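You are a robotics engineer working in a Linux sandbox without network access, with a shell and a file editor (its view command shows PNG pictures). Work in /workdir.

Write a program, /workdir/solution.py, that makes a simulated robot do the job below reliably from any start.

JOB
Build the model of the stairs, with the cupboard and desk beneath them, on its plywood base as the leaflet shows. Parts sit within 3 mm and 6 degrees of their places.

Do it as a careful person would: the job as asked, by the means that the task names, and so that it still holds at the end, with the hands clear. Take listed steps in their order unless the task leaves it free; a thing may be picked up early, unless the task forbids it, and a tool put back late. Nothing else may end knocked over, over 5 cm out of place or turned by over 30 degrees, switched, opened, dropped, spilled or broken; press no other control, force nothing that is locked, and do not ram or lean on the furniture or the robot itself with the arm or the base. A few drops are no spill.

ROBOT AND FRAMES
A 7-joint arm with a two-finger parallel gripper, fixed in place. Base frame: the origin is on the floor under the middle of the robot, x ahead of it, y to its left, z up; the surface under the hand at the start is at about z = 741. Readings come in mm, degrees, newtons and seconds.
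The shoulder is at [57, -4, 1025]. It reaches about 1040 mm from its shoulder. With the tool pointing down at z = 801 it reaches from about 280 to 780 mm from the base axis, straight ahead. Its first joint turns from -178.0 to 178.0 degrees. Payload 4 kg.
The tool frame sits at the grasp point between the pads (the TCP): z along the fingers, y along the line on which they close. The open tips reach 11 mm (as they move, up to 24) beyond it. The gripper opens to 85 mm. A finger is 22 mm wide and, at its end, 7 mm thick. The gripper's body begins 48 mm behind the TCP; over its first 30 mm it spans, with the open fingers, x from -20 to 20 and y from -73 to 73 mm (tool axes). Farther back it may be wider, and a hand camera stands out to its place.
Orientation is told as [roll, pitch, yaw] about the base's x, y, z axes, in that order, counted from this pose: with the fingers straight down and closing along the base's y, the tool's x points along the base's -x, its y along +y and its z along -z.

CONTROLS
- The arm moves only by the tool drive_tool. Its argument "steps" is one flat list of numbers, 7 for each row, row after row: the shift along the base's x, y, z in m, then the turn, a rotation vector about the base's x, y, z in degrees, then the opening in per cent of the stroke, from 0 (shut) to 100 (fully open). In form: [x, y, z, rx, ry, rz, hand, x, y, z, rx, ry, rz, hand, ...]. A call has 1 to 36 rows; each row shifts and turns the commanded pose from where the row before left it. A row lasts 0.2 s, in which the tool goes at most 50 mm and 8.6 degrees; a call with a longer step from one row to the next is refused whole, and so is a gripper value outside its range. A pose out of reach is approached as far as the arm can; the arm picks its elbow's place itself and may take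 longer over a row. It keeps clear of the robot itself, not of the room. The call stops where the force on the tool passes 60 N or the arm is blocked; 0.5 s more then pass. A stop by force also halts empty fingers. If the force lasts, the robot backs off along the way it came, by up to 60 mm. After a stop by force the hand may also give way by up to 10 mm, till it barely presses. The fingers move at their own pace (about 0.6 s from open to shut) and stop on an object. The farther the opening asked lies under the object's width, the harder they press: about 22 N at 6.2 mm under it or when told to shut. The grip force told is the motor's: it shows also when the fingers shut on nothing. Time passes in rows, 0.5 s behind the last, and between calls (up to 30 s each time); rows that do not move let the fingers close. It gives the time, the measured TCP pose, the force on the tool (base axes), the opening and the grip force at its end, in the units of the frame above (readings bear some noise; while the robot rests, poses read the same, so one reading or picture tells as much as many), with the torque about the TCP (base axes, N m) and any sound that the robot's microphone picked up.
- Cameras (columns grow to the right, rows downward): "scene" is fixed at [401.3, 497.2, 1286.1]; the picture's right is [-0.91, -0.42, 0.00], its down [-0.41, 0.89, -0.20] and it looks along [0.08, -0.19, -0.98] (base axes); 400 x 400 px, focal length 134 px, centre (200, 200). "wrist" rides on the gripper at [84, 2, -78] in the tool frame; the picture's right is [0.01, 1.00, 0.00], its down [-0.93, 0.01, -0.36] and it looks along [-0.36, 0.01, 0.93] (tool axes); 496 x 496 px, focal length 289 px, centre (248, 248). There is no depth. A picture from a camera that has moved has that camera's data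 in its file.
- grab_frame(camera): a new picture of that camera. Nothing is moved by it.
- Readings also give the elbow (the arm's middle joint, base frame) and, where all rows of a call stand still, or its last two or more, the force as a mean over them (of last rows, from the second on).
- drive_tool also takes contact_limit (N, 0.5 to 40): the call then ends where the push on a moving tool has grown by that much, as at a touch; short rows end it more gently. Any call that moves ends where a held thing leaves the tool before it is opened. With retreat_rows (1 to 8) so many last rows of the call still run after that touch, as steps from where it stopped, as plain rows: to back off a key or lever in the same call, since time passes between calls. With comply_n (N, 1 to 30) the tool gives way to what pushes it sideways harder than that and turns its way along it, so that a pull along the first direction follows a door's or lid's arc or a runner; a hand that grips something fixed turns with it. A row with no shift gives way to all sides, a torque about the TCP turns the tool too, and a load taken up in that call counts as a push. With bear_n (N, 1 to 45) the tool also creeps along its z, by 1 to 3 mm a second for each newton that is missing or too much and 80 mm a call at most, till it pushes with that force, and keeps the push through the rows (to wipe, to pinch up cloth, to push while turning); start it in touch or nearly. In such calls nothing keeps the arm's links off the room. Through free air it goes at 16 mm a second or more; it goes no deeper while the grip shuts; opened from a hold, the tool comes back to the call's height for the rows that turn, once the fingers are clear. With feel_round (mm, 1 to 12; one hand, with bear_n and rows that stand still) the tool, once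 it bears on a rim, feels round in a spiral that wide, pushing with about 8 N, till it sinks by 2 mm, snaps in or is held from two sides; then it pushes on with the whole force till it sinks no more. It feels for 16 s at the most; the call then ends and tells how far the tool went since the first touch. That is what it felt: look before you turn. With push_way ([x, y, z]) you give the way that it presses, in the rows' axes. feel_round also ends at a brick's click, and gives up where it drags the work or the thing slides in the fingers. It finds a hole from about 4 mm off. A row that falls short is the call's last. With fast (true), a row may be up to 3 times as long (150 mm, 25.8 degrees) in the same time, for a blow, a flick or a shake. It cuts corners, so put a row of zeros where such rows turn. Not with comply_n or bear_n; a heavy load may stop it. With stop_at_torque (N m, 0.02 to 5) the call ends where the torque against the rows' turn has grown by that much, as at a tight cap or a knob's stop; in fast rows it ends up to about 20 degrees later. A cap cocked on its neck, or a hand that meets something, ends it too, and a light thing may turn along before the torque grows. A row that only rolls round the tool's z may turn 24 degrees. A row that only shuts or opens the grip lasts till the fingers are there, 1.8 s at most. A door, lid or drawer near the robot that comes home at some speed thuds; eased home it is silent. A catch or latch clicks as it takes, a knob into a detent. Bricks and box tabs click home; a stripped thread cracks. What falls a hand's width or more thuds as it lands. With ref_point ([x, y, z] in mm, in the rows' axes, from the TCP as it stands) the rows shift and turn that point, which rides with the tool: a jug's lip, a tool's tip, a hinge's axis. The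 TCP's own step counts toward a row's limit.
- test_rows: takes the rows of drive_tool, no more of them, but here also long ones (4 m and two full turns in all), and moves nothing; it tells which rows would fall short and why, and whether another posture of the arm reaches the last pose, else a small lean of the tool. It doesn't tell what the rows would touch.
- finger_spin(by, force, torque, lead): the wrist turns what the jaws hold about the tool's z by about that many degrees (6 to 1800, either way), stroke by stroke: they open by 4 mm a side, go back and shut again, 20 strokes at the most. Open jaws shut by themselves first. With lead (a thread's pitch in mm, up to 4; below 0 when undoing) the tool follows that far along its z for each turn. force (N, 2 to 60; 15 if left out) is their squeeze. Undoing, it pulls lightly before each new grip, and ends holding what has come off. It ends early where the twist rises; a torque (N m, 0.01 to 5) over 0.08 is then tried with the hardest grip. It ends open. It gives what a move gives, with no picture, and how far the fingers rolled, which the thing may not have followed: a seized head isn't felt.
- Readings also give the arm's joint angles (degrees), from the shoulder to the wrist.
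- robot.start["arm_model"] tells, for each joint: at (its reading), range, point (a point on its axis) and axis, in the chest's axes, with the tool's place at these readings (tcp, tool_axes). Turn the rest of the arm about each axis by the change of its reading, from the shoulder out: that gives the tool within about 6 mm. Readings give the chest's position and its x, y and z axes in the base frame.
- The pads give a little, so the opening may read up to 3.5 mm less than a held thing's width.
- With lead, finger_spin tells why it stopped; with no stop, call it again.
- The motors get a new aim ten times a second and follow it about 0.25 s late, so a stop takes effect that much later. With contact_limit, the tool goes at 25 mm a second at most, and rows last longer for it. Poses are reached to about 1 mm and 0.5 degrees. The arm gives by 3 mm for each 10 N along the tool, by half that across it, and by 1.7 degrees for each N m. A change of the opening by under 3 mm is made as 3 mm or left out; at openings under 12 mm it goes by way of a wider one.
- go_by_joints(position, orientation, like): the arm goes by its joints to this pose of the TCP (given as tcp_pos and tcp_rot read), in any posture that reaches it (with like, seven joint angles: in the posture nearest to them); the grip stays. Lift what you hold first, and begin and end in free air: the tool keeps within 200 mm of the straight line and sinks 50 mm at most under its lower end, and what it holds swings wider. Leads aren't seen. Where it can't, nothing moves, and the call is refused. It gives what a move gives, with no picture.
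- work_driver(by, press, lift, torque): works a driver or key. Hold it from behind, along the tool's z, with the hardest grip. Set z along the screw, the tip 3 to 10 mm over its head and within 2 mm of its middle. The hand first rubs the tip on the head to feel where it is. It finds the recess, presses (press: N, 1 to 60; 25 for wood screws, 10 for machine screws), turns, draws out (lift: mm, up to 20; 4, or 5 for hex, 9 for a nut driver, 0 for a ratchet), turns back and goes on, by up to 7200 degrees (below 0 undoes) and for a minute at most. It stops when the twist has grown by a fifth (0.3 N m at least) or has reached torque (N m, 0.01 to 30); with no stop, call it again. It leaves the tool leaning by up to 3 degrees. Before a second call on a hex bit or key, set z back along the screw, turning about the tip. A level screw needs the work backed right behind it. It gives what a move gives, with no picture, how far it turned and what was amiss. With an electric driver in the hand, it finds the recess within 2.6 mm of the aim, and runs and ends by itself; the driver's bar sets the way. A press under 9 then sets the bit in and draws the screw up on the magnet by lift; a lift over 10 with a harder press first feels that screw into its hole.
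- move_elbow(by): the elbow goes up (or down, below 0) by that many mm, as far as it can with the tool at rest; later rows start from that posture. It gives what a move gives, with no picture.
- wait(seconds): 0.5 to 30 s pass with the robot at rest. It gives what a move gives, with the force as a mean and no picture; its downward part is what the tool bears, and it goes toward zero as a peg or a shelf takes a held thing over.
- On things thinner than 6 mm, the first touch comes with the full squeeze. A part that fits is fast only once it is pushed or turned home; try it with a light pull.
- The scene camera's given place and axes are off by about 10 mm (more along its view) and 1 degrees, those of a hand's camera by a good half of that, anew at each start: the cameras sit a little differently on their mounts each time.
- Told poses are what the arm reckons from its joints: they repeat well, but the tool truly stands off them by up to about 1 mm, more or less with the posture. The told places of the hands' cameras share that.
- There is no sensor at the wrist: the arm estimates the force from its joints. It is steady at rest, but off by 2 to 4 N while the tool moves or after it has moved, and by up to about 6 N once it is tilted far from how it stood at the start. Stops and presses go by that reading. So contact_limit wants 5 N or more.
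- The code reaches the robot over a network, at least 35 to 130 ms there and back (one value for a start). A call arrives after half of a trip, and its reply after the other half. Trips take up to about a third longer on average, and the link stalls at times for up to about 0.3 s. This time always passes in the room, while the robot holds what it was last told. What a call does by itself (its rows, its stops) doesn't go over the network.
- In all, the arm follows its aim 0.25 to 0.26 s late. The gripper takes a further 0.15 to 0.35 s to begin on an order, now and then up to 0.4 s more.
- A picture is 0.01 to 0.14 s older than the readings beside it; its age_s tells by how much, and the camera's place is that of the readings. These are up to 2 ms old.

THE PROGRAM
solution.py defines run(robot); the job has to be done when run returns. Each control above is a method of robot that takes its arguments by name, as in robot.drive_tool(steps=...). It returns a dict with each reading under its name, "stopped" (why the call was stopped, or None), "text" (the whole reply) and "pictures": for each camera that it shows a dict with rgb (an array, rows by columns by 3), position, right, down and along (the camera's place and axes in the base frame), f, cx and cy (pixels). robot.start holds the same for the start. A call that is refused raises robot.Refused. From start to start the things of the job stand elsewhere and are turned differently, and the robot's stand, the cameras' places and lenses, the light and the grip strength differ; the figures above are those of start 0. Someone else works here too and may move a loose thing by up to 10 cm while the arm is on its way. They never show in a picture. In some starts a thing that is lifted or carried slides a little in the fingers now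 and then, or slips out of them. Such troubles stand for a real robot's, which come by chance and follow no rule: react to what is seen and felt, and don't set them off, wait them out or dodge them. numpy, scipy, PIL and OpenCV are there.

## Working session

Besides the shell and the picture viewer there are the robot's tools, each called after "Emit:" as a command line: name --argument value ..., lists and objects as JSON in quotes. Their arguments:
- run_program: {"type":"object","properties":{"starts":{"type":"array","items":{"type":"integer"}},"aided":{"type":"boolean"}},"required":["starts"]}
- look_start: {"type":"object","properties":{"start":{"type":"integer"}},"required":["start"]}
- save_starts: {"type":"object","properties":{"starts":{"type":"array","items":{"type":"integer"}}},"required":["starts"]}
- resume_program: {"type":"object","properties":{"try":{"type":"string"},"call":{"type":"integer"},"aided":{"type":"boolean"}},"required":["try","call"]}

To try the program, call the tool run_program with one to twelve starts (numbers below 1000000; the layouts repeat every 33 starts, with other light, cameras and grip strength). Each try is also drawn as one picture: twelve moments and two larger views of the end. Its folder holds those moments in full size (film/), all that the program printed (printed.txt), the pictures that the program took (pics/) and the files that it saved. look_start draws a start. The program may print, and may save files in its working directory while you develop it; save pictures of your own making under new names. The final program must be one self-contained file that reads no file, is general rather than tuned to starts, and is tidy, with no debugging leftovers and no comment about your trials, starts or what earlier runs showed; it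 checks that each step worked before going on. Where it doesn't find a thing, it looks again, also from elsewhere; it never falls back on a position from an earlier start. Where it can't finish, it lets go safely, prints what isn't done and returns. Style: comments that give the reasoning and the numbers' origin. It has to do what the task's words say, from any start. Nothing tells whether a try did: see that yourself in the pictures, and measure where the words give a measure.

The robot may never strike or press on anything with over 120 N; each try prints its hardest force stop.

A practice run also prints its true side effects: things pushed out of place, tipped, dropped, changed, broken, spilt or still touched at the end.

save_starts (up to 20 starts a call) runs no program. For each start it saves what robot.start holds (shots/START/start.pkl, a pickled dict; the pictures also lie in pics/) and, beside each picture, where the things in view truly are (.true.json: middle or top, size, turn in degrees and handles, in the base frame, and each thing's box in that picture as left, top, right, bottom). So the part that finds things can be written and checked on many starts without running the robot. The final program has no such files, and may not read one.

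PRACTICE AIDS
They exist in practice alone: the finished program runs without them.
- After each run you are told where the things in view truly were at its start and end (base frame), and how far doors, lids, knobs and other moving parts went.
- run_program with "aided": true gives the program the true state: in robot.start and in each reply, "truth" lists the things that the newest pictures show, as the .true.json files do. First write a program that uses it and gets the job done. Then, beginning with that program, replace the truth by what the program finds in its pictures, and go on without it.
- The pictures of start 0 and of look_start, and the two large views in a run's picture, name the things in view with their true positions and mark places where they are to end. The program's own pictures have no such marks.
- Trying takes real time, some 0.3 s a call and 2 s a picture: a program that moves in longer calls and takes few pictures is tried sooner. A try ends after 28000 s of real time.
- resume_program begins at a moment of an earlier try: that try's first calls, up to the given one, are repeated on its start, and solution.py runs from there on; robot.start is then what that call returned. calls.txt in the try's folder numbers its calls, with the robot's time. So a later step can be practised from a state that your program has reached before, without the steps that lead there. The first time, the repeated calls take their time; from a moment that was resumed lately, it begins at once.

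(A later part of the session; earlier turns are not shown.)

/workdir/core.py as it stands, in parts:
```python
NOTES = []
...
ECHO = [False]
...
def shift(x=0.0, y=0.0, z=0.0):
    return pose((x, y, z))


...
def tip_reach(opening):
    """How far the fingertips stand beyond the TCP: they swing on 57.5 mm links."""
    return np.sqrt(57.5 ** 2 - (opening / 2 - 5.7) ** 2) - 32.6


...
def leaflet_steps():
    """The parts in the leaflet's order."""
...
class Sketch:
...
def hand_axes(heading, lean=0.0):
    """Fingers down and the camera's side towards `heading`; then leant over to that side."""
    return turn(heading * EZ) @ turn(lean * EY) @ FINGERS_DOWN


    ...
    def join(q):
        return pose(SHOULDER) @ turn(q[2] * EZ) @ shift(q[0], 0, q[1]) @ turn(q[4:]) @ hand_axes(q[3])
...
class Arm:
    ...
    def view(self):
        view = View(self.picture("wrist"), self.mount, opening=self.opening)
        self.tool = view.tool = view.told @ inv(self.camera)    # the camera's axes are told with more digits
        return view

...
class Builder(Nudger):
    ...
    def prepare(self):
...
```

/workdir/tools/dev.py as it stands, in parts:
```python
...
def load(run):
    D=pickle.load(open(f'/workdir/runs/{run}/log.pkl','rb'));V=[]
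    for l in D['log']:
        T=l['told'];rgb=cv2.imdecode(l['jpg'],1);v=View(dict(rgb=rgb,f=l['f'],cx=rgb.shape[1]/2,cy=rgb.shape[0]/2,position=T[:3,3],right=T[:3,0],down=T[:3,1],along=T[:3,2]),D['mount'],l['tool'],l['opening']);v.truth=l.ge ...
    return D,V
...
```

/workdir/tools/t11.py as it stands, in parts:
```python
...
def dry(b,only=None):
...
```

Emit:
run_program --starts '[35,46,50,52,66,67,68,69,70,71,72,73]' --aided true

```text
start 35: the program ran to its end; ended at 1616 s after 734 calls; force stops 0; side effects: none; picture: runs/029_start35/film.png
truly, at the start (base frame, mm): model cupboard middle [169.0, 835.0, 773.0], turned -179.0 degrees; model desk leg middle [50.0, 506.0, 772.0], turned -44.0 degrees; model desk well middle [-55.0, 774.0, 752.0], turned 22.0 degrees; model desk lid middle [-78.0, 602.0, 758.0], turned -38.0 degrees; wall string middle [115.0, 655.0, 830.0], turned -126.0 degrees; open string middle [72.0, 665.0, 824.0], turned -122.0 degrees; stair tread middle [423.0, 330.0, 758.0], turned 35.0 degrees; newel post middle [494.0, 184.0, 804.0], turned -36.0 degrees; stair tread middle [557.0, 242.0, 758.0], turned 68.0 degrees; baluster middle [429.0, 231.0, 798.0], turned -36.0 degrees; stair tread middle [501.0, 402.0, 758.0], turned 42.0 degrees; baluster middle [461.0, 207.0, 798.0], turned -36.0 degrees; stair tread middle [590.0, 326.0, 758.0], turned 47.0 degrees; baluster middle [358.0, 282.0, 798.0], turned -36.0 degrees; stair tread middle [527.0, 473.0, 758.0], turned 60.0 degrees; baluster middle [526.0, 160.0, 798.0], turned -36.0 degrees
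truly, at the end (base frame, mm): model cupboard middle [296.0, 549.0, 791.0], turned -36.0 degrees; model desk leg middle [373.0, 494.0, 782.0], turned -36.0 degrees; model desk well middle [344.0, 514.0, 810.0], turned -36.0 degrees; model desk lid middle [343.0, 512.0, 812.0], turned -36.0 degrees; wall string middle [325.0, 578.0, 837.0], turned -36.0 degrees; open string middle [278.0, 513.0, 834.0], turned -36.0 degrees; stair tread middle [219.0, 605.0, 786.0], turned -36.0 degrees; newel post middle [195.0, 573.0, 826.0], turned 53.0 degrees; stair tread middle [316.0, 535.0, 864.0], turned -36.0 degrees; baluster middle [325.0, 479.0, 924.0], turned 24.0 degrees; stair tread middle [251.0, 581.0, 812.0], turned -36.0 degrees; baluster middle [260.0, 525.0, 872.0], turned 24.0 degrees; stair tread middle [283.0, 558.0, 838.0], turned -36.0 degrees; baluster middle [292.0, 502.0, 898.0], turned 10.0 degrees; stair tread middle [349.0, 511.0, 890.0], turned -36.0 degrees; baluster middle [228.0, 549.0, 846.0], turned 24.0 degrees
Trouble: the cupboard is not where it was.
Trouble: the handrail is not where it was.
Trouble: the handrail is not where it was.
Trouble: the handrail is not where it was.
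Trouble: the handrail is not where it was.
Trouble: the handrail is not where it was.
All 19 parts are seen in their places.

start 46: the program ran to its end; ended at 1199 s after 577 calls; force stops 0; side effects: none; picture: runs/029_start46/film.png
truly, at the start (base frame, mm): model cupboard middle [300.0, 464.0, 772.0], turned -108.0 degrees; model desk leg middle [321.0, 250.0, 771.0], turned -68.0 degrees; model desk well middle [510.0, 424.0, 751.0], turned 38.0 degrees; model desk lid middle [481.0, 537.0, 747.0], turned 0.0 degrees; wall string middle [484.0, 341.0, 829.0], turned 5.0 degrees; open string middle [489.0, 286.0, 826.0], turned 5.0 degrees; stair tread middle [462.0, -162.0, 757.0], turned 8.0 degrees; newel post middle [367.0, -142.0, 803.0], turned -85.0 degrees; stair tread middle [488.0, -331.0, 757.0], turned 11.0 degrees; stair tread middle [550.0, -166.0, 757.0], turned 0.0 degrees; stair tread middle [550.0, -306.0, 757.0], turned 4.0 degrees; stair tread middle [690.0, -121.0, 747.0], turned 3.0 degrees; stair tread middle [706.0, -256.0, 747.0], turned -8.0 degrees; newel post middle [386.0, -349.0, 803.0], turned -85.0 degrees; handrail middle [368.0, 53.0, 762.0], turned -122.0 degrees; stair model leaflet middle [782.0, 202.0, 877.0], turned -77.0 degrees
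truly, at the end (base frame, mm): model cupboard middle [528.0, 79.0, 790.0], turned -84.0 degrees; model desk leg middle [537.0, -15.0, 781.0], turned -85.0 degrees; model desk lid middle [531.0, 20.0, 811.0], turned -85.0 degrees; wall string middle [569.0, 77.0, 836.0], turned -85.0 degrees; open string middle [489.0, 70.0, 833.0], turned -85.0 degrees; stair tread middle [527.0, 95.0, 837.0], turned -85.0 degrees; newel post middle [480.0, 171.0, 825.0], turned 9.0 degrees; stair tread middle [537.0, -25.0, 915.0], turned -85.0 degrees; baluster middle [487.0, 91.0, 871.0], turned -40.0 degrees; stair tread middle [530.0, 55.0, 863.0], turned -85.0 degrees; baluster middle [483.0, 131.0, 845.0], turned -40.0 degrees; stair tread middle [534.0, 15.0, 889.0], turned -85.0 degrees; baluster middle [490.0, 51.0, 897.0], turned -39.0 degrees; stair tread middle [519.0, 175.0, 785.0], turned -85.0 degrees; baluster middle [494.0, 12.0, 923.0], turned -25.0 degrees; stair tread middle [523.0, 135.0, 811.0], turned -84.0 degrees
Trouble: the desk lid slipped out of the fingers.
Trouble: the desk lid slipped out of the fingers.
Trouble: the desk lid slipped out of the fingers.
All 19 parts are seen in their places.

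start 50: the program ran to its end; ended at 1227 s after 583 calls; force stops 0; side effects: none; picture: runs/029_start50/film.png
truly, at the start (base frame, mm): model cupboard middle [153.0, 744.0, 777.0], turned -8.0 degrees; model desk leg middle [217.0, 447.0, 776.0], turned -24.0 degrees; model desk well middle [241.0, 811.0, 756.0], turned 151.0 degrees; model desk lid middle [83.0, 672.0, 751.0], turned -54.0 degrees; wall string middle [303.0, 602.0, 834.0], turned -134.0 degrees; open string middle [257.0, 622.0, 828.0], turned -128.0 degrees; stair tread middle [559.0, 223.0, 760.0], turned 42.0 degrees; newel post middle [491.0, 199.0, 807.0], turned -44.0 degrees; stair tread middle [668.0, 136.0, 762.0], turned 51.0 degrees; baluster middle [554.0, 138.0, 801.0], turned -44.0 degrees; stair tread middle [625.0, 299.0, 762.0], turned 55.0 degrees; baluster middle [583.0, 110.0, 801.0], turned -44.0 degrees; stair tread middle [713.0, 185.0, 762.0], turned 51.0 degrees; baluster middle [524.0, 167.0, 801.0], turned -44.0 degrees; stair tread middle [682.0, 370.0, 762.0], turned 63.0 degrees; baluster middle [612.0, 82.0, 801.0], turned -44.0 degrees
truly, at the end (base frame, mm): model cupboard middle [467.0, 471.0, 795.0], turned -44.0 degrees; model desk leg middle [535.0, 406.0, 786.0], turned -44.0 degrees; model desk lid middle [508.0, 428.0, 816.0], turned -43.0 degrees; wall string middle [499.0, 496.0, 841.0], turned -44.0 degrees; open string middle [444.0, 438.0, 838.0], turned -44.0 degrees; stair tread middle [513.0, 427.0, 894.0], turned -44.0 degrees; newel post middle [515.0, 370.0, 959.0], turned -30.0 degrees; stair tread middle [398.0, 538.0, 790.0], turned -44.0 degrees; baluster middle [399.0, 481.0, 849.0], turned -13.0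 degrees; stair tread middle [455.0, 482.0, 842.0], turned -44.0 degrees; baluster middle [428.0, 453.0, 875.0], turned -14.0 degrees; stair tread middle [427.0, 510.0, 816.0], turned -45.0 degrees; baluster middle [456.0, 426.0, 901.0], turned 1.0 degrees; stair tread middle [484.0, 455.0, 868.0], turned 136.0 degrees; baluster middle [485.0, 398.0, 927.0], turned 15.0 degrees; stair tread middle [542.0, 399.0, 920.0], turned -44.0 degrees
Trouble: the handrail is not where it was.
All 19 parts are seen in their places.

start 52: the program ran to its end; ended at 1166 s after 544 calls; force stops 0; side effects: none; picture: runs/029_start52/film.png
truly, at the start (base frame, mm): model cupboard middle [219.0, 758.0, 768.0], turned 49.0 degrees; model desk leg middle [251.0, 445.0, 767.0], turned -47.0 degrees; model desk well middle [299.0, 718.0, 747.0], turned 60.0 degrees; model desk lid middle [96.0, 647.0, 743.0], turned 68.0 degrees; wall string middle [284.0, 622.0, 822.0], turned 34.0 degrees; open string middle [361.0, 595.0, 819.0], turned 54.0 degrees; stair tread middle [557.0, 235.0, 750.0], turned 54.0 degrees; newel post middle [604.0, 87.0, 798.0], turned -46.0 degrees; stair tread middle [686.0, 137.0, 753.0], turned 30.0 degrees; baluster middle [576.0, 116.0, 792.0], turned -46.0 degrees; stair tread middle [660.0, 265.0, 753.0], turned 51.0 degrees; baluster middle [515.0, 179.0, 792.0], turned -46.0 degrees; stair tread middle [762.0, 166.0, 753.0], turned 49.0 degrees; baluster middle [632.0, 58.0, 792.0], turned -46.0 degrees; stair tread middle [703.0, 329.0, 753.0], turned 43.0 degrees; baluster middle [659.0, 30.0, 792.0], turned -46.0 degrees
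truly, at the end (base frame, mm): model cupboard middle [501.0, 452.0, 786.0], turned -46.0 degrees; model desk leg middle [567.0, 384.0, 777.0], turned -46.0 degrees; model desk lid middle [540.0, 408.0, 807.0], turned -46.0 degrees; wall string middle [534.0, 476.0, 832.0], turned -46.0 degrees; open string middle [476.0, 420.0, 829.0], turned -46.0 degrees; stair tread middle [545.0, 406.0, 885.0], turned -46.0 degrees; newel post middle [544.0, 349.0, 950.0], turned -16.0 degrees; stair tread middle [434.0, 521.0, 781.0], turned -46.0 degrees; baluster middle [516.0, 378.0, 918.0], turned 14.0 degrees; stair tread middle [462.0, 492.0, 807.0], turned -46.0 degrees; baluster middle [489.0, 407.0, 892.0], turned -1.0 degrees; stair tread middle [490.0, 463.0, 833.0], turned -46.0 degrees; baluster middle [461.0, 436.0, 866.0], turned 14.0 degrees; stair tread middle [518.0, 435.0, 859.0], turned -46.0 degrees; baluster middle [433.0, 464.0, 840.0], turned -1.0 degrees; stair tread middle [573.0, 377.0, 911.0], turned 135.0 degrees
Trouble: the fingers did not close on the desk lid.
All 19 parts are seen in their places.

start 66: the program ran to its end; ended at 1254 s after 556 calls; force stops 0; side effects: none; picture: runs/029_start66/film.png
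truly, at the start (base frame, mm): model cupboard middle [616.0, 556.0, 769.0], turned -145.0 degrees; model desk leg middle [241.0, 399.0, 768.0], turned -101.0 degrees; model desk well middle [337.0, 642.0, 748.0], turned 43.0 degrees; model desk lid middle [200.0, 604.0, 751.0], turned -174.0 degrees; wall string middle [417.0, 438.0, 824.0], turned -159.0 degrees; open string middle [391.0, 521.0, 820.0], turned -161.0 degrees; stair tread middle [441.0, 13.0, 754.0], turned 1.0 degrees; newel post middle [356.0, 18.0, 799.0], turned -77.0 degrees; stair tread middle [468.0, -158.0, 754.0], turned 13.0 degrees; baluster middle [366.0, -27.0, 793.0], turned -77.0 degrees; stair tread middle [517.0, 19.0, 754.0], turned -5.0 degrees; baluster middle [384.0, -107.0, 793.0], turned -77.0 degrees; stair tread middle [542.0, -120.0, 754.0], turned 20.0 degrees; baluster middle [393.0, -146.0, 793.0], turned -77.0 degrees; stair tread middle [603.0, 46.0, 754.0], turned 9.0 degrees; baluster middle [375.0, -68.0, 793.0], turned -77.0 degrees
truly, at the end (base frame, mm): model cupboard middle [487.0, 257.0, 787.0], turned -77.0 degrees; model desk leg middle [508.0, 165.0, 778.0], turned 103.0 degrees; model desk lid middle [498.0, 199.0, 808.0], turned -77.0 degrees; wall string middle [527.0, 260.0, 832.0], turned -77.0 degrees; open string middle [449.0, 243.0, 830.0], turned -77.0 degrees; stair tread middle [466.0, 351.0, 782.0], turned -77.0 degrees; newel post middle [471.0, 147.0, 951.0], turned -62.0 degrees; stair tread middle [510.0, 155.0, 912.0], turned -77.0 degrees; baluster middle [462.0, 186.0, 919.0], turned -33.0 degrees; stair tread middle [484.0, 273.0, 834.0], turned -77.0 degrees; baluster middle [445.0, 264.0, 867.0], turned -47.0 degrees; stair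 tread middle [501.0, 195.0, 886.0], turned -77.0 degrees; baluster middle [436.0, 303.0, 841.0], turned -17.0 degrees; stair tread middle [492.0, 234.0, 860.0], turned -77.0 degrees; baluster middle [454.0, 225.0, 893.0], turned -47.0 degrees; stair tread middle [475.0, 312.0, 808.0], turned -78.0 degrees
Trouble: the desk lid lies a little otherwise than it seemed to.
Trouble: the tread does not sit in its place.
All 19 parts are seen in their places.

start 67: the program ran to its end; ended at 1016 s after 510 calls; force stops 0; side effects: none; picture: runs/029_start67/film.png
truly, at the start (base frame, mm): model cupboard middle [798.0, 181.0, 760.0], turned -21.0 degrees; model desk leg middle [441.0, 30.0, 759.0], turned -127.0 degrees; model desk well middle [459.0, 264.0, 739.0], turned -28.0 degrees; model desk lid middle [659.0, 193.0, 735.0], turned -4.0 degrees; wall string middle [533.0, 141.0, 817.0], turned -4.0 degrees; open string middle [529.0, 86.0, 814.0], turned -4.0 degrees; stair tread middle [409.0, -347.0, 745.0], turned -21.0 degrees; newel post middle [339.0, -316.0, 790.0], turned -94.0 degrees; stair tread middle [405.0, -484.0, 745.0], turned -12.0 degrees; baluster middle [333.0, -403.0, 784.0], turned -94.0 degrees; stair tread middle [493.0, -351.0, 745.0], turned 0.0 degrees; baluster middle [330.0, -443.0, 784.0], turned -94.0 degrees; stair tread middle [492.0, -474.0, 745.0], turned 14.0 degrees; baluster middle [327.0, -483.0, 784.0], turned -94.0 degrees; stair tread middle [563.0, -372.0, 745.0], turned 0.0 degrees; stair tread middle [574.0, -489.0, 745.0], turned 6.0 degrees
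truly, at the end (base frame, mm): model cupboard middle [534.0, -123.0, 778.0], turned -94.0 degrees; model desk leg middle [527.0, -218.0, 769.0], turned -94.0 degrees; model desk lid middle [527.0, -183.0, 799.0], turned -94.0 degrees; wall string middle [573.0, -132.0, 824.0], turned -94.0 degrees; open string middle [493.0, -126.0, 821.0], turned -94.0 degrees; stair tread middle [535.0, -107.0, 825.0], turned -95.0 degrees; newel post middle [501.0, -24.0, 812.0], turned 11.0 degrees; stair tread middle [541.0, -27.0, 773.0], turned -94.0 degrees; baluster middle [489.0, -184.0, 910.0], turned -34.0 degrees; stair tread middle [529.0, -187.0, 877.0], turned -94.0 degrees; baluster middle [492.0, -144.0, 884.0], turned -35.0 degrees; stair tread middle [532.0, -147.0, 851.0], turned -94.0 degrees; baluster middle [495.0, -104.0, 858.0], turned -35.0 degrees; stair tread middle [538.0, -67.0, 799.0], turned -95.0 degrees; baluster middle [498.0, -64.0, 832.0], turned -34.0 degrees; stair tread middle [526.0, -226.0, 903.0], turned -95.0 degrees
All 19 parts are seen in their places.

start 68: the program ran to its end; ended at 1080 s after 524 calls; force stops 0; side effects: none; picture: runs/029_start68/film.png
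truly, at the start (base frame, mm): model cupboard middle [169.0, 835.0, 773.0], turned -179.0 degrees; model desk leg middle [50.0, 506.0, 772.0], turned -44.0 degrees; model desk well middle [-55.0, 774.0, 752.0], turned 22.0 degrees; model desk lid middle [-78.0, 602.0, 758.0], turned -38.0 degrees; wall string middle [115.0, 655.0, 830.0], turned -126.0 degrees; open string middle [72.0, 665.0, 824.0], turned -122.0 degrees; stair tread middle [423.0, 330.0, 758.0], turned 35.0 degrees; newel post middle [494.0, 184.0, 804.0], turned -36.0 degrees; stair tread middle [557.0, 242.0, 758.0], turned 68.0 degrees; baluster middle [429.0, 231.0, 798.0], turned -36.0 degrees; stair tread middle [501.0, 402.0, 758.0], turned 42.0 degrees; baluster middle [461.0, 207.0, 798.0], turned -36.0 degrees; stair tread middle [590.0, 326.0, 758.0], turned 47.0 degrees; baluster middle [358.0, 282.0, 798.0], turned -36.0 degrees; stair tread middle [527.0, 473.0, 758.0], turned 60.0 degrees; baluster middle [526.0, 160.0, 798.0], turned -36.0 degrees
truly, at the end (base frame, mm): model cupboard middle [297.0, 549.0, 791.0], turned -35.0 degrees; model desk leg middle [373.0, 494.0, 782.0], turned -36.0 degrees; model desk well middle [345.0, 515.0, 810.0], turned 144.0 degrees; model desk lid middle [343.0, 512.0, 812.0], turned -36.0 degrees; wall string middle [324.0, 578.0, 837.0], turned -36.0 degrees; open string middle [277.0, 513.0, 834.0], turned -36.0 degrees; stair tread middle [218.0, 605.0, 786.0], turned -36.0 degrees; newel post middle [195.0, 573.0, 826.0], turned 57.0 degrees; stair tread middle [315.0, 535.0, 864.0], turned -36.0 degrees; baluster middle [325.0, 479.0, 924.0], turned 24.0 degrees; stair tread middle [251.0, 582.0, 812.0], turned -36.0 degrees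; baluster middle [260.0, 526.0, 872.0], turned 25.0 degrees; stair tread middle [283.0, 559.0, 838.0], turned -36.0 degrees; baluster middle [292.0, 502.0, 898.0], turned 9.0 degrees; stair tread middle [348.0, 512.0, 890.0], turned -36.0 degrees; baluster middle [227.0, 550.0, 846.0], turned 23.0 degrees
All 19 parts are seen in their places.

start 69: the program ran to its end; ended at 1230 s after 567 calls; force stops 0; side effects: none; picture: runs/029_start69/film.png
truly, at the start (base frame, mm): model cupboard middle [437.0, 553.0, 770.0], turned -31.0 degrees; model desk leg middle [178.0, 468.0, 769.0], turned -25.0 degrees; model desk well middle [122.0, 734.0, 749.0], turned 67.0 degrees; model desk lid middle [362.0, 793.0, 745.0], turned -112.0 degrees; wall string middle [210.0, 623.0, 827.0], turned 40.0 degrees; open string middle [269.0, 584.0, 823.0], turned 34.0 degrees; stair tread middle [487.0, 211.0, 755.0], turned 51.0 degrees; newel post middle [473.0, 62.0, 801.0], turned -50.0 degrees; stair tread middle [562.0, 82.0, 755.0], turned 45.0 degrees; baluster middle [447.0, 93.0, 795.0], turned -50.0 degrees; stair tread middle [552.0, 249.0, 755.0], turned 35.0 degrees; baluster middle [420.0, 125.0, 795.0], turned -50.0 degrees; stair tread middle [631.0, 134.0, 755.0], turned 38.0 degrees; baluster middle [391.0, 160.0, 795.0], turned -50.0 degrees; stair tread middle [605.0, 295.0, 755.0], turned 33.0 degrees; baluster middle [525.0, 1.0, 795.0], turned -50.0 degrees
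truly, at the end (base frame, mm): model cupboard middle [395.0, 434.0, 788.0], turned -50.0 degrees; model desk leg middle [457.0, 362.0, 779.0], turned -50.0 degrees; model desk well middle [434.0, 389.0, 807.0], turned 130.0 degrees; model desk lid middle [432.0, 387.0, 809.0], turned -50.0 degrees; wall string middle [430.0, 455.0, 834.0], turned -50.0 degrees; open string middle [369.0, 404.0, 831.0], turned -50.0 degrees; stair tread middle [463.0, 354.0, 913.0], turned -50.0 degrees; newel post middle [432.0, 329.0, 953.0], turned -17.0 degrees; stair tread middle [385.0, 446.0, 835.0], turned -50.0 degrees; baluster middle [406.0, 359.0, 921.0], turned 6.0 degrees; stair tread middle [334.0, 508.0, 783.0], turned -50.0 degrees; baluster middle [355.0, 421.0, 869.0], turned -35.0 degrees; stair tread middle [411.0, 416.0, 861.0], turned -50.0 degrees; baluster middle [329.0, 451.0, 843.0], turned -35.0 degrees; stair tread middle [360.0, 477.0, 809.0], turned -50.0 degrees; baluster middle [380.0, 390.0, 895.0], turned 10.0 degrees
Trouble: the handrail does not go in.
All 19 parts are seen in their places.

start 70: the program did not end by itself; ended at 93 s after 54 calls; force stops 0; side effects: none; picture: runs/029_start70/film.png
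truly, at the start (base frame, mm): model cupboard middle [791.0, 471.0, 765.0], turned 68.0 degrees; model desk leg middle [354.0, 260.0, 764.0], turned -79.0 degrees; model desk well middle [619.0, 439.0, 744.0], turned -101.0 degrees; model desk lid middle [367.0, 447.0, 750.0], turned -127.0 degrees; wall string middle [538.0, 292.0, 822.0], turned 2.0 degrees; open string middle [536.0, 347.0, 819.0], turned 2.0 degrees; stair tread middle [475.0, -95.0, 746.0], turned 4.0 degrees; newel post middle [389.0, -127.0, 796.0], turned -88.0 degrees; stair tread middle [494.0, -306.0, 750.0], turned 2.0 degrees; baluster middle [391.0, -215.0, 790.0], turned -88.0 degrees; stair tread middle [556.0, -141.0, 750.0], turned -1.0 degrees; baluster middle [392.0, -255.0, 790.0], turned -88.0 degrees; stair tread middle [575.0, -296.0, 750.0], turned 10.0 degrees; baluster middle [390.0, -173.0, 790.0], turned -88.0 degrees; stair tread middle [638.0, -137.0, 750.0], turned 19.0 degrees; baluster middle [395.0, -335.0, 790.0], turned -88.0 degrees
truly, at the end (base frame, mm): model cupboard middle [791.0, 471.0, 765.0], turned 68.0 degrees; model desk leg middle [354.0, 260.0, 764.0], turned -79.0 degrees; model desk well middle [619.0, 439.0, 744.0], turned -101.0 degrees; model desk lid middle [367.0, 447.0, 750.0], turned -127.0 degrees; wall string middle [538.0, 292.0, 822.0], turned 2.0 degrees; open string middle [536.0, 347.0, 819.0], turned 2.0 degrees; stair tread middle [475.0, -95.0, 746.0], turned 4.0 degrees; newel post middle [389.0, -127.0, 796.0], turned -88.0 degrees; stair tread middle [494.0, -306.0, 750.0], turned 2.0 degrees; baluster middle [391.0, -215.0, 790.0], turned -88.0 degrees; stair tread middle [556.0, -141.0, 750.0], turned -1.0 degrees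; baluster middle [392.0, -255.0, 790.0], turned -88.0 degrees; stair tread middle [575.0, -296.0, 750.0], turned 10.0 degrees; baluster middle [390.0, -173.0, 790.0], turned -88.0 degrees; stair tread middle [638.0, -137.0, 750.0], turned 19.0 degrees; baluster middle [395.0, -335.0, 790.0], turned -88.0 degrees

start 71: the program ran to its end; ended at 1139 s after 540 calls; force stops 0; side effects: none; picture: runs/029_start71/film.png
truly, at the start (base frame, mm): model cupboard middle [167.0, 731.0, 772.0], turned -138.0 degrees; model desk leg middle [76.0, 387.0, 771.0], turned -22.0 degrees; model desk well middle [77.0, 644.0, 751.0], turned -129.0 degrees; model desk lid middle [-24.0, 518.0, 756.0], turned -107.0 degrees; wall string middle [185.0, 541.0, 828.0], turned -127.0 degrees; open string middle [114.0, 579.0, 823.0], turned -127.0 degrees; stair tread middle [496.0, 215.0, 757.0], turned 68.0 degrees; newel post middle [488.0, 109.0, 802.0], turned -37.0 degrees; stair tread middle [600.0, 131.0, 757.0], turned 40.0 degrees; baluster middle [418.0, 162.0, 796.0], turned -37.0 degrees; stair tread middle [565.0, 278.0, 757.0], turned 59.0 degrees; baluster middle [455.0, 134.0, 796.0], turned -37.0 degrees; stair tread middle [645.0, 171.0, 757.0], turned 39.0 degrees; baluster middle [552.0, 60.0, 796.0], turned -37.0 degrees; stair tread middle [596.0, 347.0, 757.0], turned 67.0 degrees; baluster middle [584.0, 36.0, 796.0], turned -37.0 degrees
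truly, at the end (base frame, mm): model cupboard middle [363.0, 430.0, 790.0], turned -37.0 degrees; model desk leg middle [438.0, 373.0, 781.0], turned 143.0 degrees; model desk lid middle [409.0, 391.0, 811.0], turned -37.0 degrees; wall string middle [392.0, 458.0, 835.0], turned -37.0 degrees; open string middle [344.0, 395.0, 833.0], turned -37.0 degrees; stair tread middle [414.0, 391.0, 889.0], turned -37.0 degrees; newel post middle [422.0, 335.0, 954.0], turned 8.0 degrees; stair tread middle [287.0, 489.0, 785.0], turned -37.0 degrees; baluster middle [295.0, 432.0, 844.0], turned -8.0 degrees; stair tread middle [351.0, 440.0, 837.0], turned -37.0 degrees; baluster middle [390.0, 359.0, 922.0], turned 23.0 degrees; stair tread middle [319.0, 464.0, 811.0], turned -37.0 degrees; baluster middle [358.0, 383.0, 896.0], turned 23.0 degrees; stair tread middle [446.0, 367.0, 915.0], turned -37.0 degrees; baluster middle [327.0, 408.0, 870.0], turned -15.0 degrees; stair tread middle [383.0, 415.0, 863.0], turned -37.0 degrees
Trouble: the desk lid lies a little otherwise than it seemed to.
Trouble: the desk lid slipped out of the fingers.
All 19 parts are seen in their places.

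start 72: the program ran to its end; ended at 1248 s after 596 calls; force stops 0; side effects: none; picture: runs/029_start72/film.png
truly, at the start (base frame, mm): model cupboard middle [145.0, 490.0, 759.0], turned -92.0 degrees; model desk leg middle [204.0, 435.0, 758.0], turned -37.0 degrees; model desk well middle [143.0, 689.0, 738.0], turned 127.0 degrees; model desk lid middle [83.0, 584.0, 744.0], turned 118.0 degrees; wall string middle [259.0, 622.0, 815.0], turned 48.0 degrees; open string middle [300.0, 586.0, 813.0], turned 48.0 degrees; stair tread middle [582.0, 223.0, 744.0], turned 53.0 degrees; newel post middle [628.0, 78.0, 789.0], turned -42.0 degrees; stair tread middle [692.0, 108.0, 742.0], turned 47.0 degrees; baluster middle [537.0, 159.0, 783.0], turned -42.0 degrees; stair tread middle [659.0, 295.0, 744.0], turned 45.0 degrees; baluster middle [598.0, 104.0, 783.0], turned -42.0 degrees; stair tread middle [724.0, 168.0, 744.0], turned 42.0 degrees; baluster middle [503.0, 190.0, 783.0], turned -42.0 degrees; stair tread middle [708.0, 422.0, 734.0], turned 62.0 degrees; baluster middle [658.0, 51.0, 783.0], turned -42.0 degrees
truly, at the end (base frame, mm): model cupboard middle [469.0, 461.0, 777.0], turned -41.0 degrees; model desk leg middle [540.0, 399.0, 768.0], turned -42.0 degrees; model desk well middle [514.0, 422.0, 796.0], turned 138.0 degrees; model desk lid middle [512.0, 420.0, 798.0], turned -42.0 degrees; wall string middle [501.0, 487.0, 822.0], turned -42.0 degrees; open string middle [447.0, 427.0, 820.0], turned -42.0 degrees; stair tread middle [397.0, 525.0, 772.0], turned -42.0 degrees; newel post middle [520.0, 362.0, 941.0], turned 3.0 degrees; stair tread middle [547.0, 392.0, 902.0], turned -42.0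 degrees; baluster middle [490.0, 389.0, 909.0], turned 18.0 degrees; stair tread middle [427.0, 499.0, 798.0], turned -43.0 degrees; baluster middle [460.0, 415.0, 883.0], turned 18.0 degrees; stair tread middle [457.0, 472.0, 824.0], turned -43.0 degrees; baluster middle [400.0, 469.0, 831.0], turned -11.0 degrees; stair tread middle [517.0, 418.0, 876.0], turned 138.0 degrees; baluster middle [430.0, 442.0, 857.0], turned 18.0 degrees
Trouble: the wall string slipped out of the fingers.
Trouble: the tread does not sit in its place.
All 19 parts are seen in their places.

start 73: the program ran to its end; ended at 1281 s after 599 calls; force stops 0; side effects: none; picture: runs/029_start73/film.png
truly, at the start (base frame, mm): model cupboard middle [213.0, 852.0, 762.0], turned -75.0 degrees; model desk leg middle [30.0, 499.0, 761.0], turned -70.0 degrees; model desk well middle [33.0, 765.0, 741.0], turned -105.0 degrees; model desk lid middle [-93.0, 694.0, 743.0], turned 125.0 degrees; wall string middle [127.0, 637.0, 819.0], turned -134.0 degrees; open string middle [68.0, 668.0, 813.0], turned -137.0 degrees; stair tread middle [360.0, 267.0, 744.0], turned 56.0 degrees; newel post middle [464.0, 89.0, 792.0], turned -44.0 degrees; stair tread middle [500.0, 186.0, 747.0], turned 46.0 degrees; baluster middle [377.0, 172.0, 786.0], turned -44.0 degrees; stair tread middle [455.0, 320.0, 747.0], turned 41.0 degrees; baluster middle [314.0, 233.0, 786.0], turned -44.0 degrees; stair tread middle [570.0, 237.0, 747.0], turned 42.0 degrees; baluster middle [435.0, 117.0, 786.0], turned -44.0 degrees; stair tread middle [523.0, 380.0, 747.0], turned 39.0 degrees; baluster middle [406.0, 144.0, 786.0], turned -44.0 degrees
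truly, at the end (base frame, mm): model cupboard middle [291.0, 506.0, 780.0], turned -44.0 degrees; model desk leg middle [359.0, 440.0, 771.0], turned -44.0 degrees; model desk lid middle [332.0, 462.0, 801.0], turned -44.0 degrees; wall string middle [323.0, 530.0, 826.0], turned -44.0 degrees; open string middle [268.0, 473.0, 823.0], turned -44.0 degrees; stair tread middle [366.0, 433.0, 905.0], turned 136.0 degrees; newel post middle [194.0, 544.0, 814.0], turned 48.0 degrees; stair tread middle [251.0, 545.0, 801.0], turned -44.0 degrees; baluster middle [309.0, 432.0, 912.0], turned -26.0 degrees; stair tread middle [309.0, 489.0, 853.0], turned -44.0 degrees; baluster middle [281.0, 460.0, 886.0], turned 2.0 degrees; stair tread middle [280.0, 516.0, 827.0], turned -44.0 degrees; baluster middle [252.0, 488.0, 860.0], turned 15.0 degrees; stair tread middle [337.0, 461.0, 879.0], turned -44.0 degrees; baluster middle [223.0, 515.0, 834.0], turned -13.0 degrees; stair tread middle [222.0, 573.0, 775.0], turned -44.0 degrees
Trouble: there is no room for the hand where it has to go.
Trouble: the fingers did not close on the tread.
Trouble: the baluster slipped out of the fingers.
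All 19 parts are seen in their places.
```

```bash
cd /workdir; ls runs/029_start70 runs/029_start70/pics | head -20; cat runs/029_start70/printed.txt; tail -3 runs/029_start70/calls.txt; python3 tools/sm.py 029 2>&1| cut -c1-260
```

```text
runs/029_start70:
calls.txt
film
film.png
pics
printed.txt
solution.py

runs/029_start70/pics:
000_scene.json
000_scene.png
000_wrist.json
000_wrist.png
001_wrist.json
001_wrist.png
002_scene.json
002_scene.png
008_wrist.json
008_wrist.png
011_wrist.json
52 91.0 s grab_frame
53 92.8 s drive_tool
54 92.9 s grab_frame
029_start35 found 19 min 0.61 false 0.54 | !!REFUSED go_by_joints it found no way there; nothing moved 0:R[not where it was] 0t1:R.. 3:~54. 7:~78. 18:RN.[not where it was] 18t2:R.[not where it was] 18t5:R.[not where it was] 18t8:RN.[not where it was] 18t11:R.[
029_start46 found 19 min 0.6 false 0.45 | 1:~30.f 3:[drop] 3t1:[drop] 3t3:[drop] 3t5:. 5:.f 16:~147. 18:R~158.. 19: end:1851 review sup 0.52 off 1.7 rot 1.0
029_start50 found 19 min 0.68 false 0.48 | 0:.f 2:R.. 4:~52. 6:~64. 10:R~88.. 11:SR.. 18:R~150.[not where it was] 18t2:. 19: end:1851 review sup 0.53 off 1.5 rot 0.9
029_start52 found 19 min 0.55 false 0.5 | 1:.f 2:S. 3:[on the desk lid] 3t1:. 18:R.~150. 19:? end:1792 review sup 0.36 off 1.6 rot 0.8
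029_start66 found 19 min 0.6 false 0.47 | 3:[than it seemed to] 3t1:. 4:~48. 5:.f 6:.f2[sit in its place] 6t1:?T? 18:R.. 19: end:1915 review sup 0.28 off 2.8 rot 1.7
029_start67 found 19 min 0.53 false 0.47 | 17:.2 18:R..2 19: end:1568 review sup 0.51 off 1.0 rot 1.2
029_start68 found 19 min 0.51 false 0.51 | 0:R.. 1:~34.f 4:~52. 6:~64. 10:~88. 18:RN..f 19: end:1713 review sup 0.56 off 1.6 rot 0.6
029_start69 found 19 min 0.56 false 0.49 | 2:~36.f 3:~41. 7:~66. 11:~90.2 18:R.~139.f~141.f~142.f[does not go in] 18t2:~143.. 19:? end:2079 review sup 0.53 off 1.6 rot 1.1
029_start71 found 19 min 0.66 false 0.45 | 3:[than it seemed to] 3t1:[drop] 3t2:N~55. 18:R.~151. 19: end:1748 review sup 0.62 off 1.4 rot 1.6
029_start72 found 19 min 0.55 false 0.41 | 4:[drop] 4t1:~56. 6:.f2[sit in its place] 6t1:?T 11:R.. 18:R.. 19:? end:1901 review sup 0.24 off 3.7 rot 1.1
029_start73 found 19 min 0.63 false 0.51 | 1:.f 2:.f 4:~48.f 10:[it has to go] 10t1:. 11:[close on the tread] 11t1:. 14:[drop] 14t1:. 15:~151. 18:R.. 19: end:1947 review sup 0.55 off 1.2 rot 1.5
```

```bash
cd /workdir && ls runs/029_start70/pics | tail -8; cat runs/029_start70/pics/054_wrist.json | head -c 700; echo; free -m; dmesg 2>/dev/null | tail -8; ls -la --time-style=full-iso runs/029_start70 runs/029_start70/pics/054* runs/029_start70/pics/000* | cut -c24-120; for s in 69 71 72; do sed -n 52,58p runs/029_start$s/calls.txt | tr '\n' ';'; echo; grep "== checkpoint 0 " runs/029_start$s/notes.txt; done; cat src/40_search.py | head -110
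```

```text
059_wrist.json
059_wrist.png
062_wrist.json
062_wrist.png
064_wrist.json
064_wrist.png
066_wrist.json
066_wrist.png

               total        used        free      shared  buff/cache   available
Mem:            3984         374        3518          13         322        3610
Swap:              0           0           0
t    196 1970-01-01 00:00:00.000000000 +0000 runs/029_start70/pics/000_scene.json
t 217888 1970-01-01 00:00:00.000000000 +0000 runs/029_start70/pics/000_scene.png
t    198 1970-01-01 00:00:00.000000000 +0000 runs/029_start70/pics/000_wrist.json
t 377325 1970-01-01 00:00:00.000000000 +0000 runs/029_start70/pics/000_wrist.png



nt    4096 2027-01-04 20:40:38.150244243 +0000 .
nt    4096 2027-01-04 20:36:05.110232726 +0000 ..
nt    1124 1970-01-01 00:00:00.000000000 +0000 calls.txt
nt    4096 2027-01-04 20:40:37.422244212 +0000 film
nt 1007569 1970-01-01 00:00:00.000000000 +0000 film.png
nt    4096 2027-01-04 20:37:21.480213188 +0000 pics
nt       0 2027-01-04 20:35:36.103623417 +0000 printed.txt
nt  136080 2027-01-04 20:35:35.820443334 +0000 solution.py
52 87.0 s drive_tool;53 87.0 s grab_frame;54 121.2 s drive_tool;55 121.2 s grab_frame;56 122.8 s drive_tool;57 126.0 s drive_tool;58 126.0 s grab_frame;
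== checkpoint 0 call 53 t 87.00 real 346
52 93.1 s grab_frame;53 94.9 s drive_tool;54 95.1 s grab_frame;55 131.3 s drive_tool;56 131.4 s grab_frame;57 133.2 s drive_tool;58 136.7 s drive_tool;
== checkpoint 0 call 54 t 94.90 real 363
52 94.3 s drive_tool;53 94.4 s grab_frame;54 96.2 s drive_tool;55 96.2 s grab_frame;56 130.8 s drive_tool;57 130.9 s grab_frame;58 132.5 s drive_tool;
== checkpoint 0 call 55 t 96.20 real 367
# ----------------------------------------------------------------------------
# Finding: the pictures are laid on level planes. A thing's edges and colours
# agree between the views on the planes at their own heights.
# ----------------------------------------------------------------------------

class Survey:
    """A patch of the table (ranges of x and y in `frame`) as several views show it."""

    CELL, LEVEL_STEP = 2.0, 3.0

    def __init__(self, views, frame, xs, ys):
        self.views, self.frame, self.levels = views, frame, {}
        self.x, self.y = np.meshgrid(np.arange(*xs, self.CELL), np.arange(*ys, self.CELL))

    def level(self, k):
        """Edge direction (as cosine and sine of twice its angle) and the COLOURS on plane number k."""
        if k not in self.levels:
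            points = apply(self.frame, np.stack([self.x, self.y, np.full_like(self.x, k * self.LEVEL_STEP)], -1))
            total, count = np.zeros((6,) + self.x.shape, np.float32), np.full(self.x.shape, 0.05, np.float32)
            for view in self.views:
                uv = view.project(points)
                weight = sample(view.free, uv, cv2.INTER_NEAREST) * unit(view.eye - points)[..., 2].clip(0) ** 4
                flat = cv2.GaussianBlur(sample(view.rgb, uv).astype(np.float32), (0, 0), 0.7)
                gx, gy = (cv2.Sobel(flat, cv2.CV_32F, dx, 1 - dx, scale=1 / 8) for dx in (1, 0))
                xx, yy, xy = ((a * b) @ np.ones(3, np.float32) for a, b in ((gx, gx), (gy, gy), (gx, gy)))
                total[:2] += weight * np.array([yy - xx, -2 * xy]) / (xx + yy + 12.0 ** 2)
                total[2:] += weight * sample(view.colours, uv).transpose(2, 0, 1) / 255
                count += weight
            self.levels[k] = total / count
        return self.levels[k]

    def add_shifted(self, score, layer, weight, point):
        dx, dy = np.round(point[:2] / self.CELL).astype(int)
        h, w = score.shape
        if abs(dx) < w and abs(dy) < h:
            score[max(-dy, 0):h - max(dy, 0), max(-dx, 0):w - max(dx, 0)] += \
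                np.float32(weight) * layer[max(dy, 0):h + min(dy, 0), max(dx, 0):w + min(dx, 0)]

    def candidates(self, shape, rest, span, keep):
        """The likeliest poses of a shape that lies as in `rest`, turned by up to `span` about the vertical."""
        points, tangents = shape.outline(apply(inv(rest), 1e4 * EZ))
        points, tangents = apply(rest, points), tangents @ rest[:3, :3].T
        level = np.round(points[:, 2] / self.LEVEL_STEP).astype(int)
        flat = abs(tangents[:, 2]) < 0.6
        levels = [k for k, _ in collections.Counter(level[flat]).most_common(6)]
        chosen = np.flatnonzero(flat & np.isin(level, levels))
        chosen = chosen[np.linspace(0, len(chosen) - 1, min(len(chosen), 48)).astype(int)]
        faces = apply(rest, shape.skin)
        face_level = np.round(faces[:, 2] / self.LEVEL_STEP).astype(int)
        upward = shape.skin_normals @ rest[2, :3] > 0.4
        tinted = np.flatnonzero(upward & np.isin(face_level, levels) | (not shape.flat_sided))
        tinted = tinted[np.linspace(0, len(tinted) - 1, min(len(tinted), 16)).astype(int)]

        best, best_yaw = np.full(self.x.shape, -9, np.float32), np.zeros(self.x.shape)
        step = np.clip(np.degrees(1.5 * self.CELL / norm(points[:, :2]).max()), 1.5, 6)
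        for yaw in np.arange(-span / 2, span / 2 + 1e-6, step):
            R, score = turn(yaw * EZ), np.zeros_like(best)
            for i in chosen:
                twice = 2 * np.radians(bearing(tangents[i]) + yaw)
                for layer, share in zip(self.level(level[i]), (np.cos(twice), np.sin(twice))):
                    self.add_shifted(score, layer, share / len(chosen), apply(R, points[i]))
            for i in tinted:
                layer = self.level(face_level[i])[2 + shape.skin_colours[i]]
                self.add_shifted(score, layer, 0.5 / len(tinted), apply(R, faces[i]))
            best_yaw[score > best] = yaw
            best = np.maximum(best, score)
        peaks = np.flatnonzero(best == cv2.dilate(best, np.ones((9, 9), np.uint8)))
        return [self.frame @ shift(self.x.flat[i], self.y.flat[i]) @ turn(best_yaw.flat[i] * EZ) @ rest
                for i in peaks[np.argsort(-best.flat[peaks])[:keep]]]


class Sketch:
    """The straight edges that several views show over the mat, located in space. They find a thing at any tilt.

    Edges that lie on one of the known (shape, pose) things, such as their grain, are left out.
    """

    def __init__(self, views, top, things):
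        self.views, self.top = views, top
        self.directions = {view: self.edge_directions(view) for view in views}
        found = [self.locate(view, ends) for view in views for ends in self.segments(view)]
        self.edges = []
        for _, ends, view in sorted(filter(None, found), key=lambda edge: -edge[0]):
            new = all(min(norm(ends - other).max(), norm(ends - other[::-1]).max()) > 9 for other, _ in self.edges)
            if new and all(shape.distance(apply(inv(T), along_line(*ends, 8))).max() > 1 for shape, T in things):
                self.edges.append((ends, view))

    @staticmethod
    def edge_directions(view):
        """Cosine and sine of twice the edges' angle, spread over a few pixels."""
        gx, gy = view.gradient
        xx, yy, xy = ((a * b).sum(2) for a, b in ((gx, gx), (gy, gy), (gx, gy)))
        weight = view.free / (xx + yy + 9.0 ** 2)
        return cv2.GaussianBlur(np.dstack([(yy - xx) * weight, -2 * xy * weight]), (0, 0), 1.1)

    @staticmethod
    def segments(view):
        """The longest straight edges in a picture that are not blotted out. Red sets the kit off the mat best."""
        lines = cv2.createLineSegmentDetector().detect(view.rgb[..., 0].copy())[0]
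        lines = [] if lines is None else sorted(lines.reshape(-1, 2, 2), key=lambda ends: -norm(ends[1] - ends[0]))
        return [ends for ends in lines if norm(ends[1] - ends[0]) > 12 and
                sample(view.free, along_line(*ends, 2)[None], cv2.INTER_NEAREST).mean() > 0.6][:50]

    def agreement(self, view, uv, along):
        """How well the picture's edges at the pixels uv run along the given directions, -1 to 1."""
        cosine, sine = np.moveaxis(sample(self.directions[view], uv), -1, 0)
        x, y = np.moveaxis(along, -1, 0)
        return (cosine * (x * x - y * y) + sine * 2 * x * y) / (x * x + y * y + 1e-9)

    def nearest_views(self, point):cat: runs/029_start70/pics/054_wrist.json: No such file or directory
ls: cannot access 'runs/029_start70/pics/054*': No such file or directory
```

```bash
cd /workdir && ls runs/029_start70/pics/*.png | xargs -n1 basename | tr '\n' ' '; cat runs/029_start70/pics/000_wrist.json; cat > tools/t33.py <<'E'
from dev import *
import glob,resource
d='/workdir/runs/029_start70/pics/'
def pic(f):
    j=json.load(open(f[:-4]+'.json'));j['rgb']=np.array(Image.open(f).convert('RGB'));return j
P=[pic(f) for f in sorted(glob.glob(d+'*wrist.png'))]
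print(len(P),{k:v for k,v in P[0].items() if k!='rgb'})
E
cd tools; python3 t33.py; ls ../shots | tr '\n' ' '
```

```text
000_scene.png 000_wrist.png 001_wrist.png 002_scene.png 008_wrist.png 011_wrist.png 015_wrist.png 017_wrist.png 020_wrist.png 022_wrist.png 024_wrist.png 027_wrist.png 029_wrist.png 041_wrist.png 043_wrist.png 045_wrist.png 048_wrist.png 050_wrist.png 052_wrist.png 055_wrist.png 057_wrist.png 059_wrist.png 062_wrist.png 064_wrist.png 066_wrist.png {"position": [344.8, -339.1, 1136.0], "right": [0.0531, 0.9985, -0.0145], "down": [0.9307, -0.0441, 0.363], "along": [0.3618, -0.0328, -0.9317], "f": 319.7, "cx": 248.0, "cy": 248.0, "age_s": 0.125}23 {'position': [344.8, -339.1, 1136.0], 'right': [0.0531, 0.9985, -0.0145], 'down': [0.9307, -0.0441, 0.363], 'along': [0.3618, -0.0328, -0.9317], 'f': 319.7, 'cx': 248.0, 'cy': 248.0, 'age_s': 0.125}
0 1 10 11 12 13 14 15 16 17 18 19 2 3 33 34 35 36 37 38 39 4 40 41 42 43 44 45 46 47 48 49 5 50 51 52 6 7 8 9 
```

Emit:
save_starts --starts '[70]'

```text
shots/70: start.pkl, pics/000_scene.true.json, pics/000_wrist.true.json
```

```bash
cd /workdir && cat >> tools/t33.py <<'E'
S=pickle.load(open('/workdir/shots/70/start.pkl','rb'))
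class R:
    start=S
    class Refused(Exception): pass
    def grab_frame(s,camera): return {'pictures':{camera:P.pop(0) if camera=='wrist' else pic(d+'002_scene.png')}}
P.pop(0)
b=Builder(R(),leaflet_steps());a=b.arm
a.unfold=a.try_strength=lambda:None;a.set_grip=lambda x:None;a.glide=lambda p:True
def drive(path,**k):
    a.tool=b.base@shift(45,-10,tip_reach(a.opening))@hand_axes(180);return False
a.drive=drive;b.travel=lambda *x:None;b.look_at=lambda *x,**k:a.view()
for n in ('find_base','calibrate','find_leaflet','find_parts'):
    def w(f,n=n):
        def g(*x):
            t=time.time();r=f(*x);print(n,round(time.time()-t,1),'s',resource.getrusage(0).ru_maxrss//1024,'MB',flush=True);return r
        return g
    setattr(b,n,w(getattr(b,n)))
ECHO[0]=False
b.prepare();print('\n'.join(NOTES))
from t11 import dry
t=time.time();print(dry(b,0),time.time()-t,resource.getrusage(0).ru_maxrss//1024,'MB')
E
cd tools; timeout 570 python3 t33.py 2>&1 | cut -c1-150 | grep -v "^found tread\|^found bal\|next"
```

```text
23 {'position': [344.8, -339.1, 1136.0], 'right': [0.0531, 0.9985, -0.0145], 'down': [0.9307, -0.0441, 0.363], 'along': [0.3618, -0.0328, -0.9317], 'f
find_base 9.4 s 194 MB
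calibrate 0.6 s 194 MB
find_leaflet 3.5 s 194 MB
find_parts 41.4 s 391 MB
base 0.92 (568.9 79.3 766.4 | -0.0 -0.0 -89.1)
calibrated None 0.90 0.00 (564.0 77.5 755.5 | 0.0 -0.0 -88.5) (1.2 7.2 10.6 | 0.5 0.1 -0.6)
leaflet 0.93 (-47.8 191.9 -0.1 | 0.0 -0.0 -10.3)
found open string 0.87 (-269.8 -19.5 2.8 | -0.1 0.0 89.9)
found wall string 0.73 (-215.0 -19.7 3.0 | 0.1 -0.0 90.0)
found cupboard 0.80 (-379.3 235.8 -0.1 | 0.0 0.0 157.0)
found desk well 0.88 (-359.0 65.9 -0.4 | 0.1 -0.0 -12.8)
found handrail 0.66 (-17.4 -184.5 15.1 | -86.5 -1.7 130.6)
found newel post 0.70 (200.1 -180.1 5.1 | 0.1 0.0 0.1)
found newel post 0.63 (368.2 -180.4 4.7 | 0.0 -0.1 -0.0)
found desk lid 0.81 (-372.4 -183.8 18.4 | -1.3 -0.3 -38.4)
found desk leg 0.70 (-187.3 -204.0 -0.3 | -0.0 -0.1 -171.0)
0:5.4 0.06919312477111816 391 MB
```

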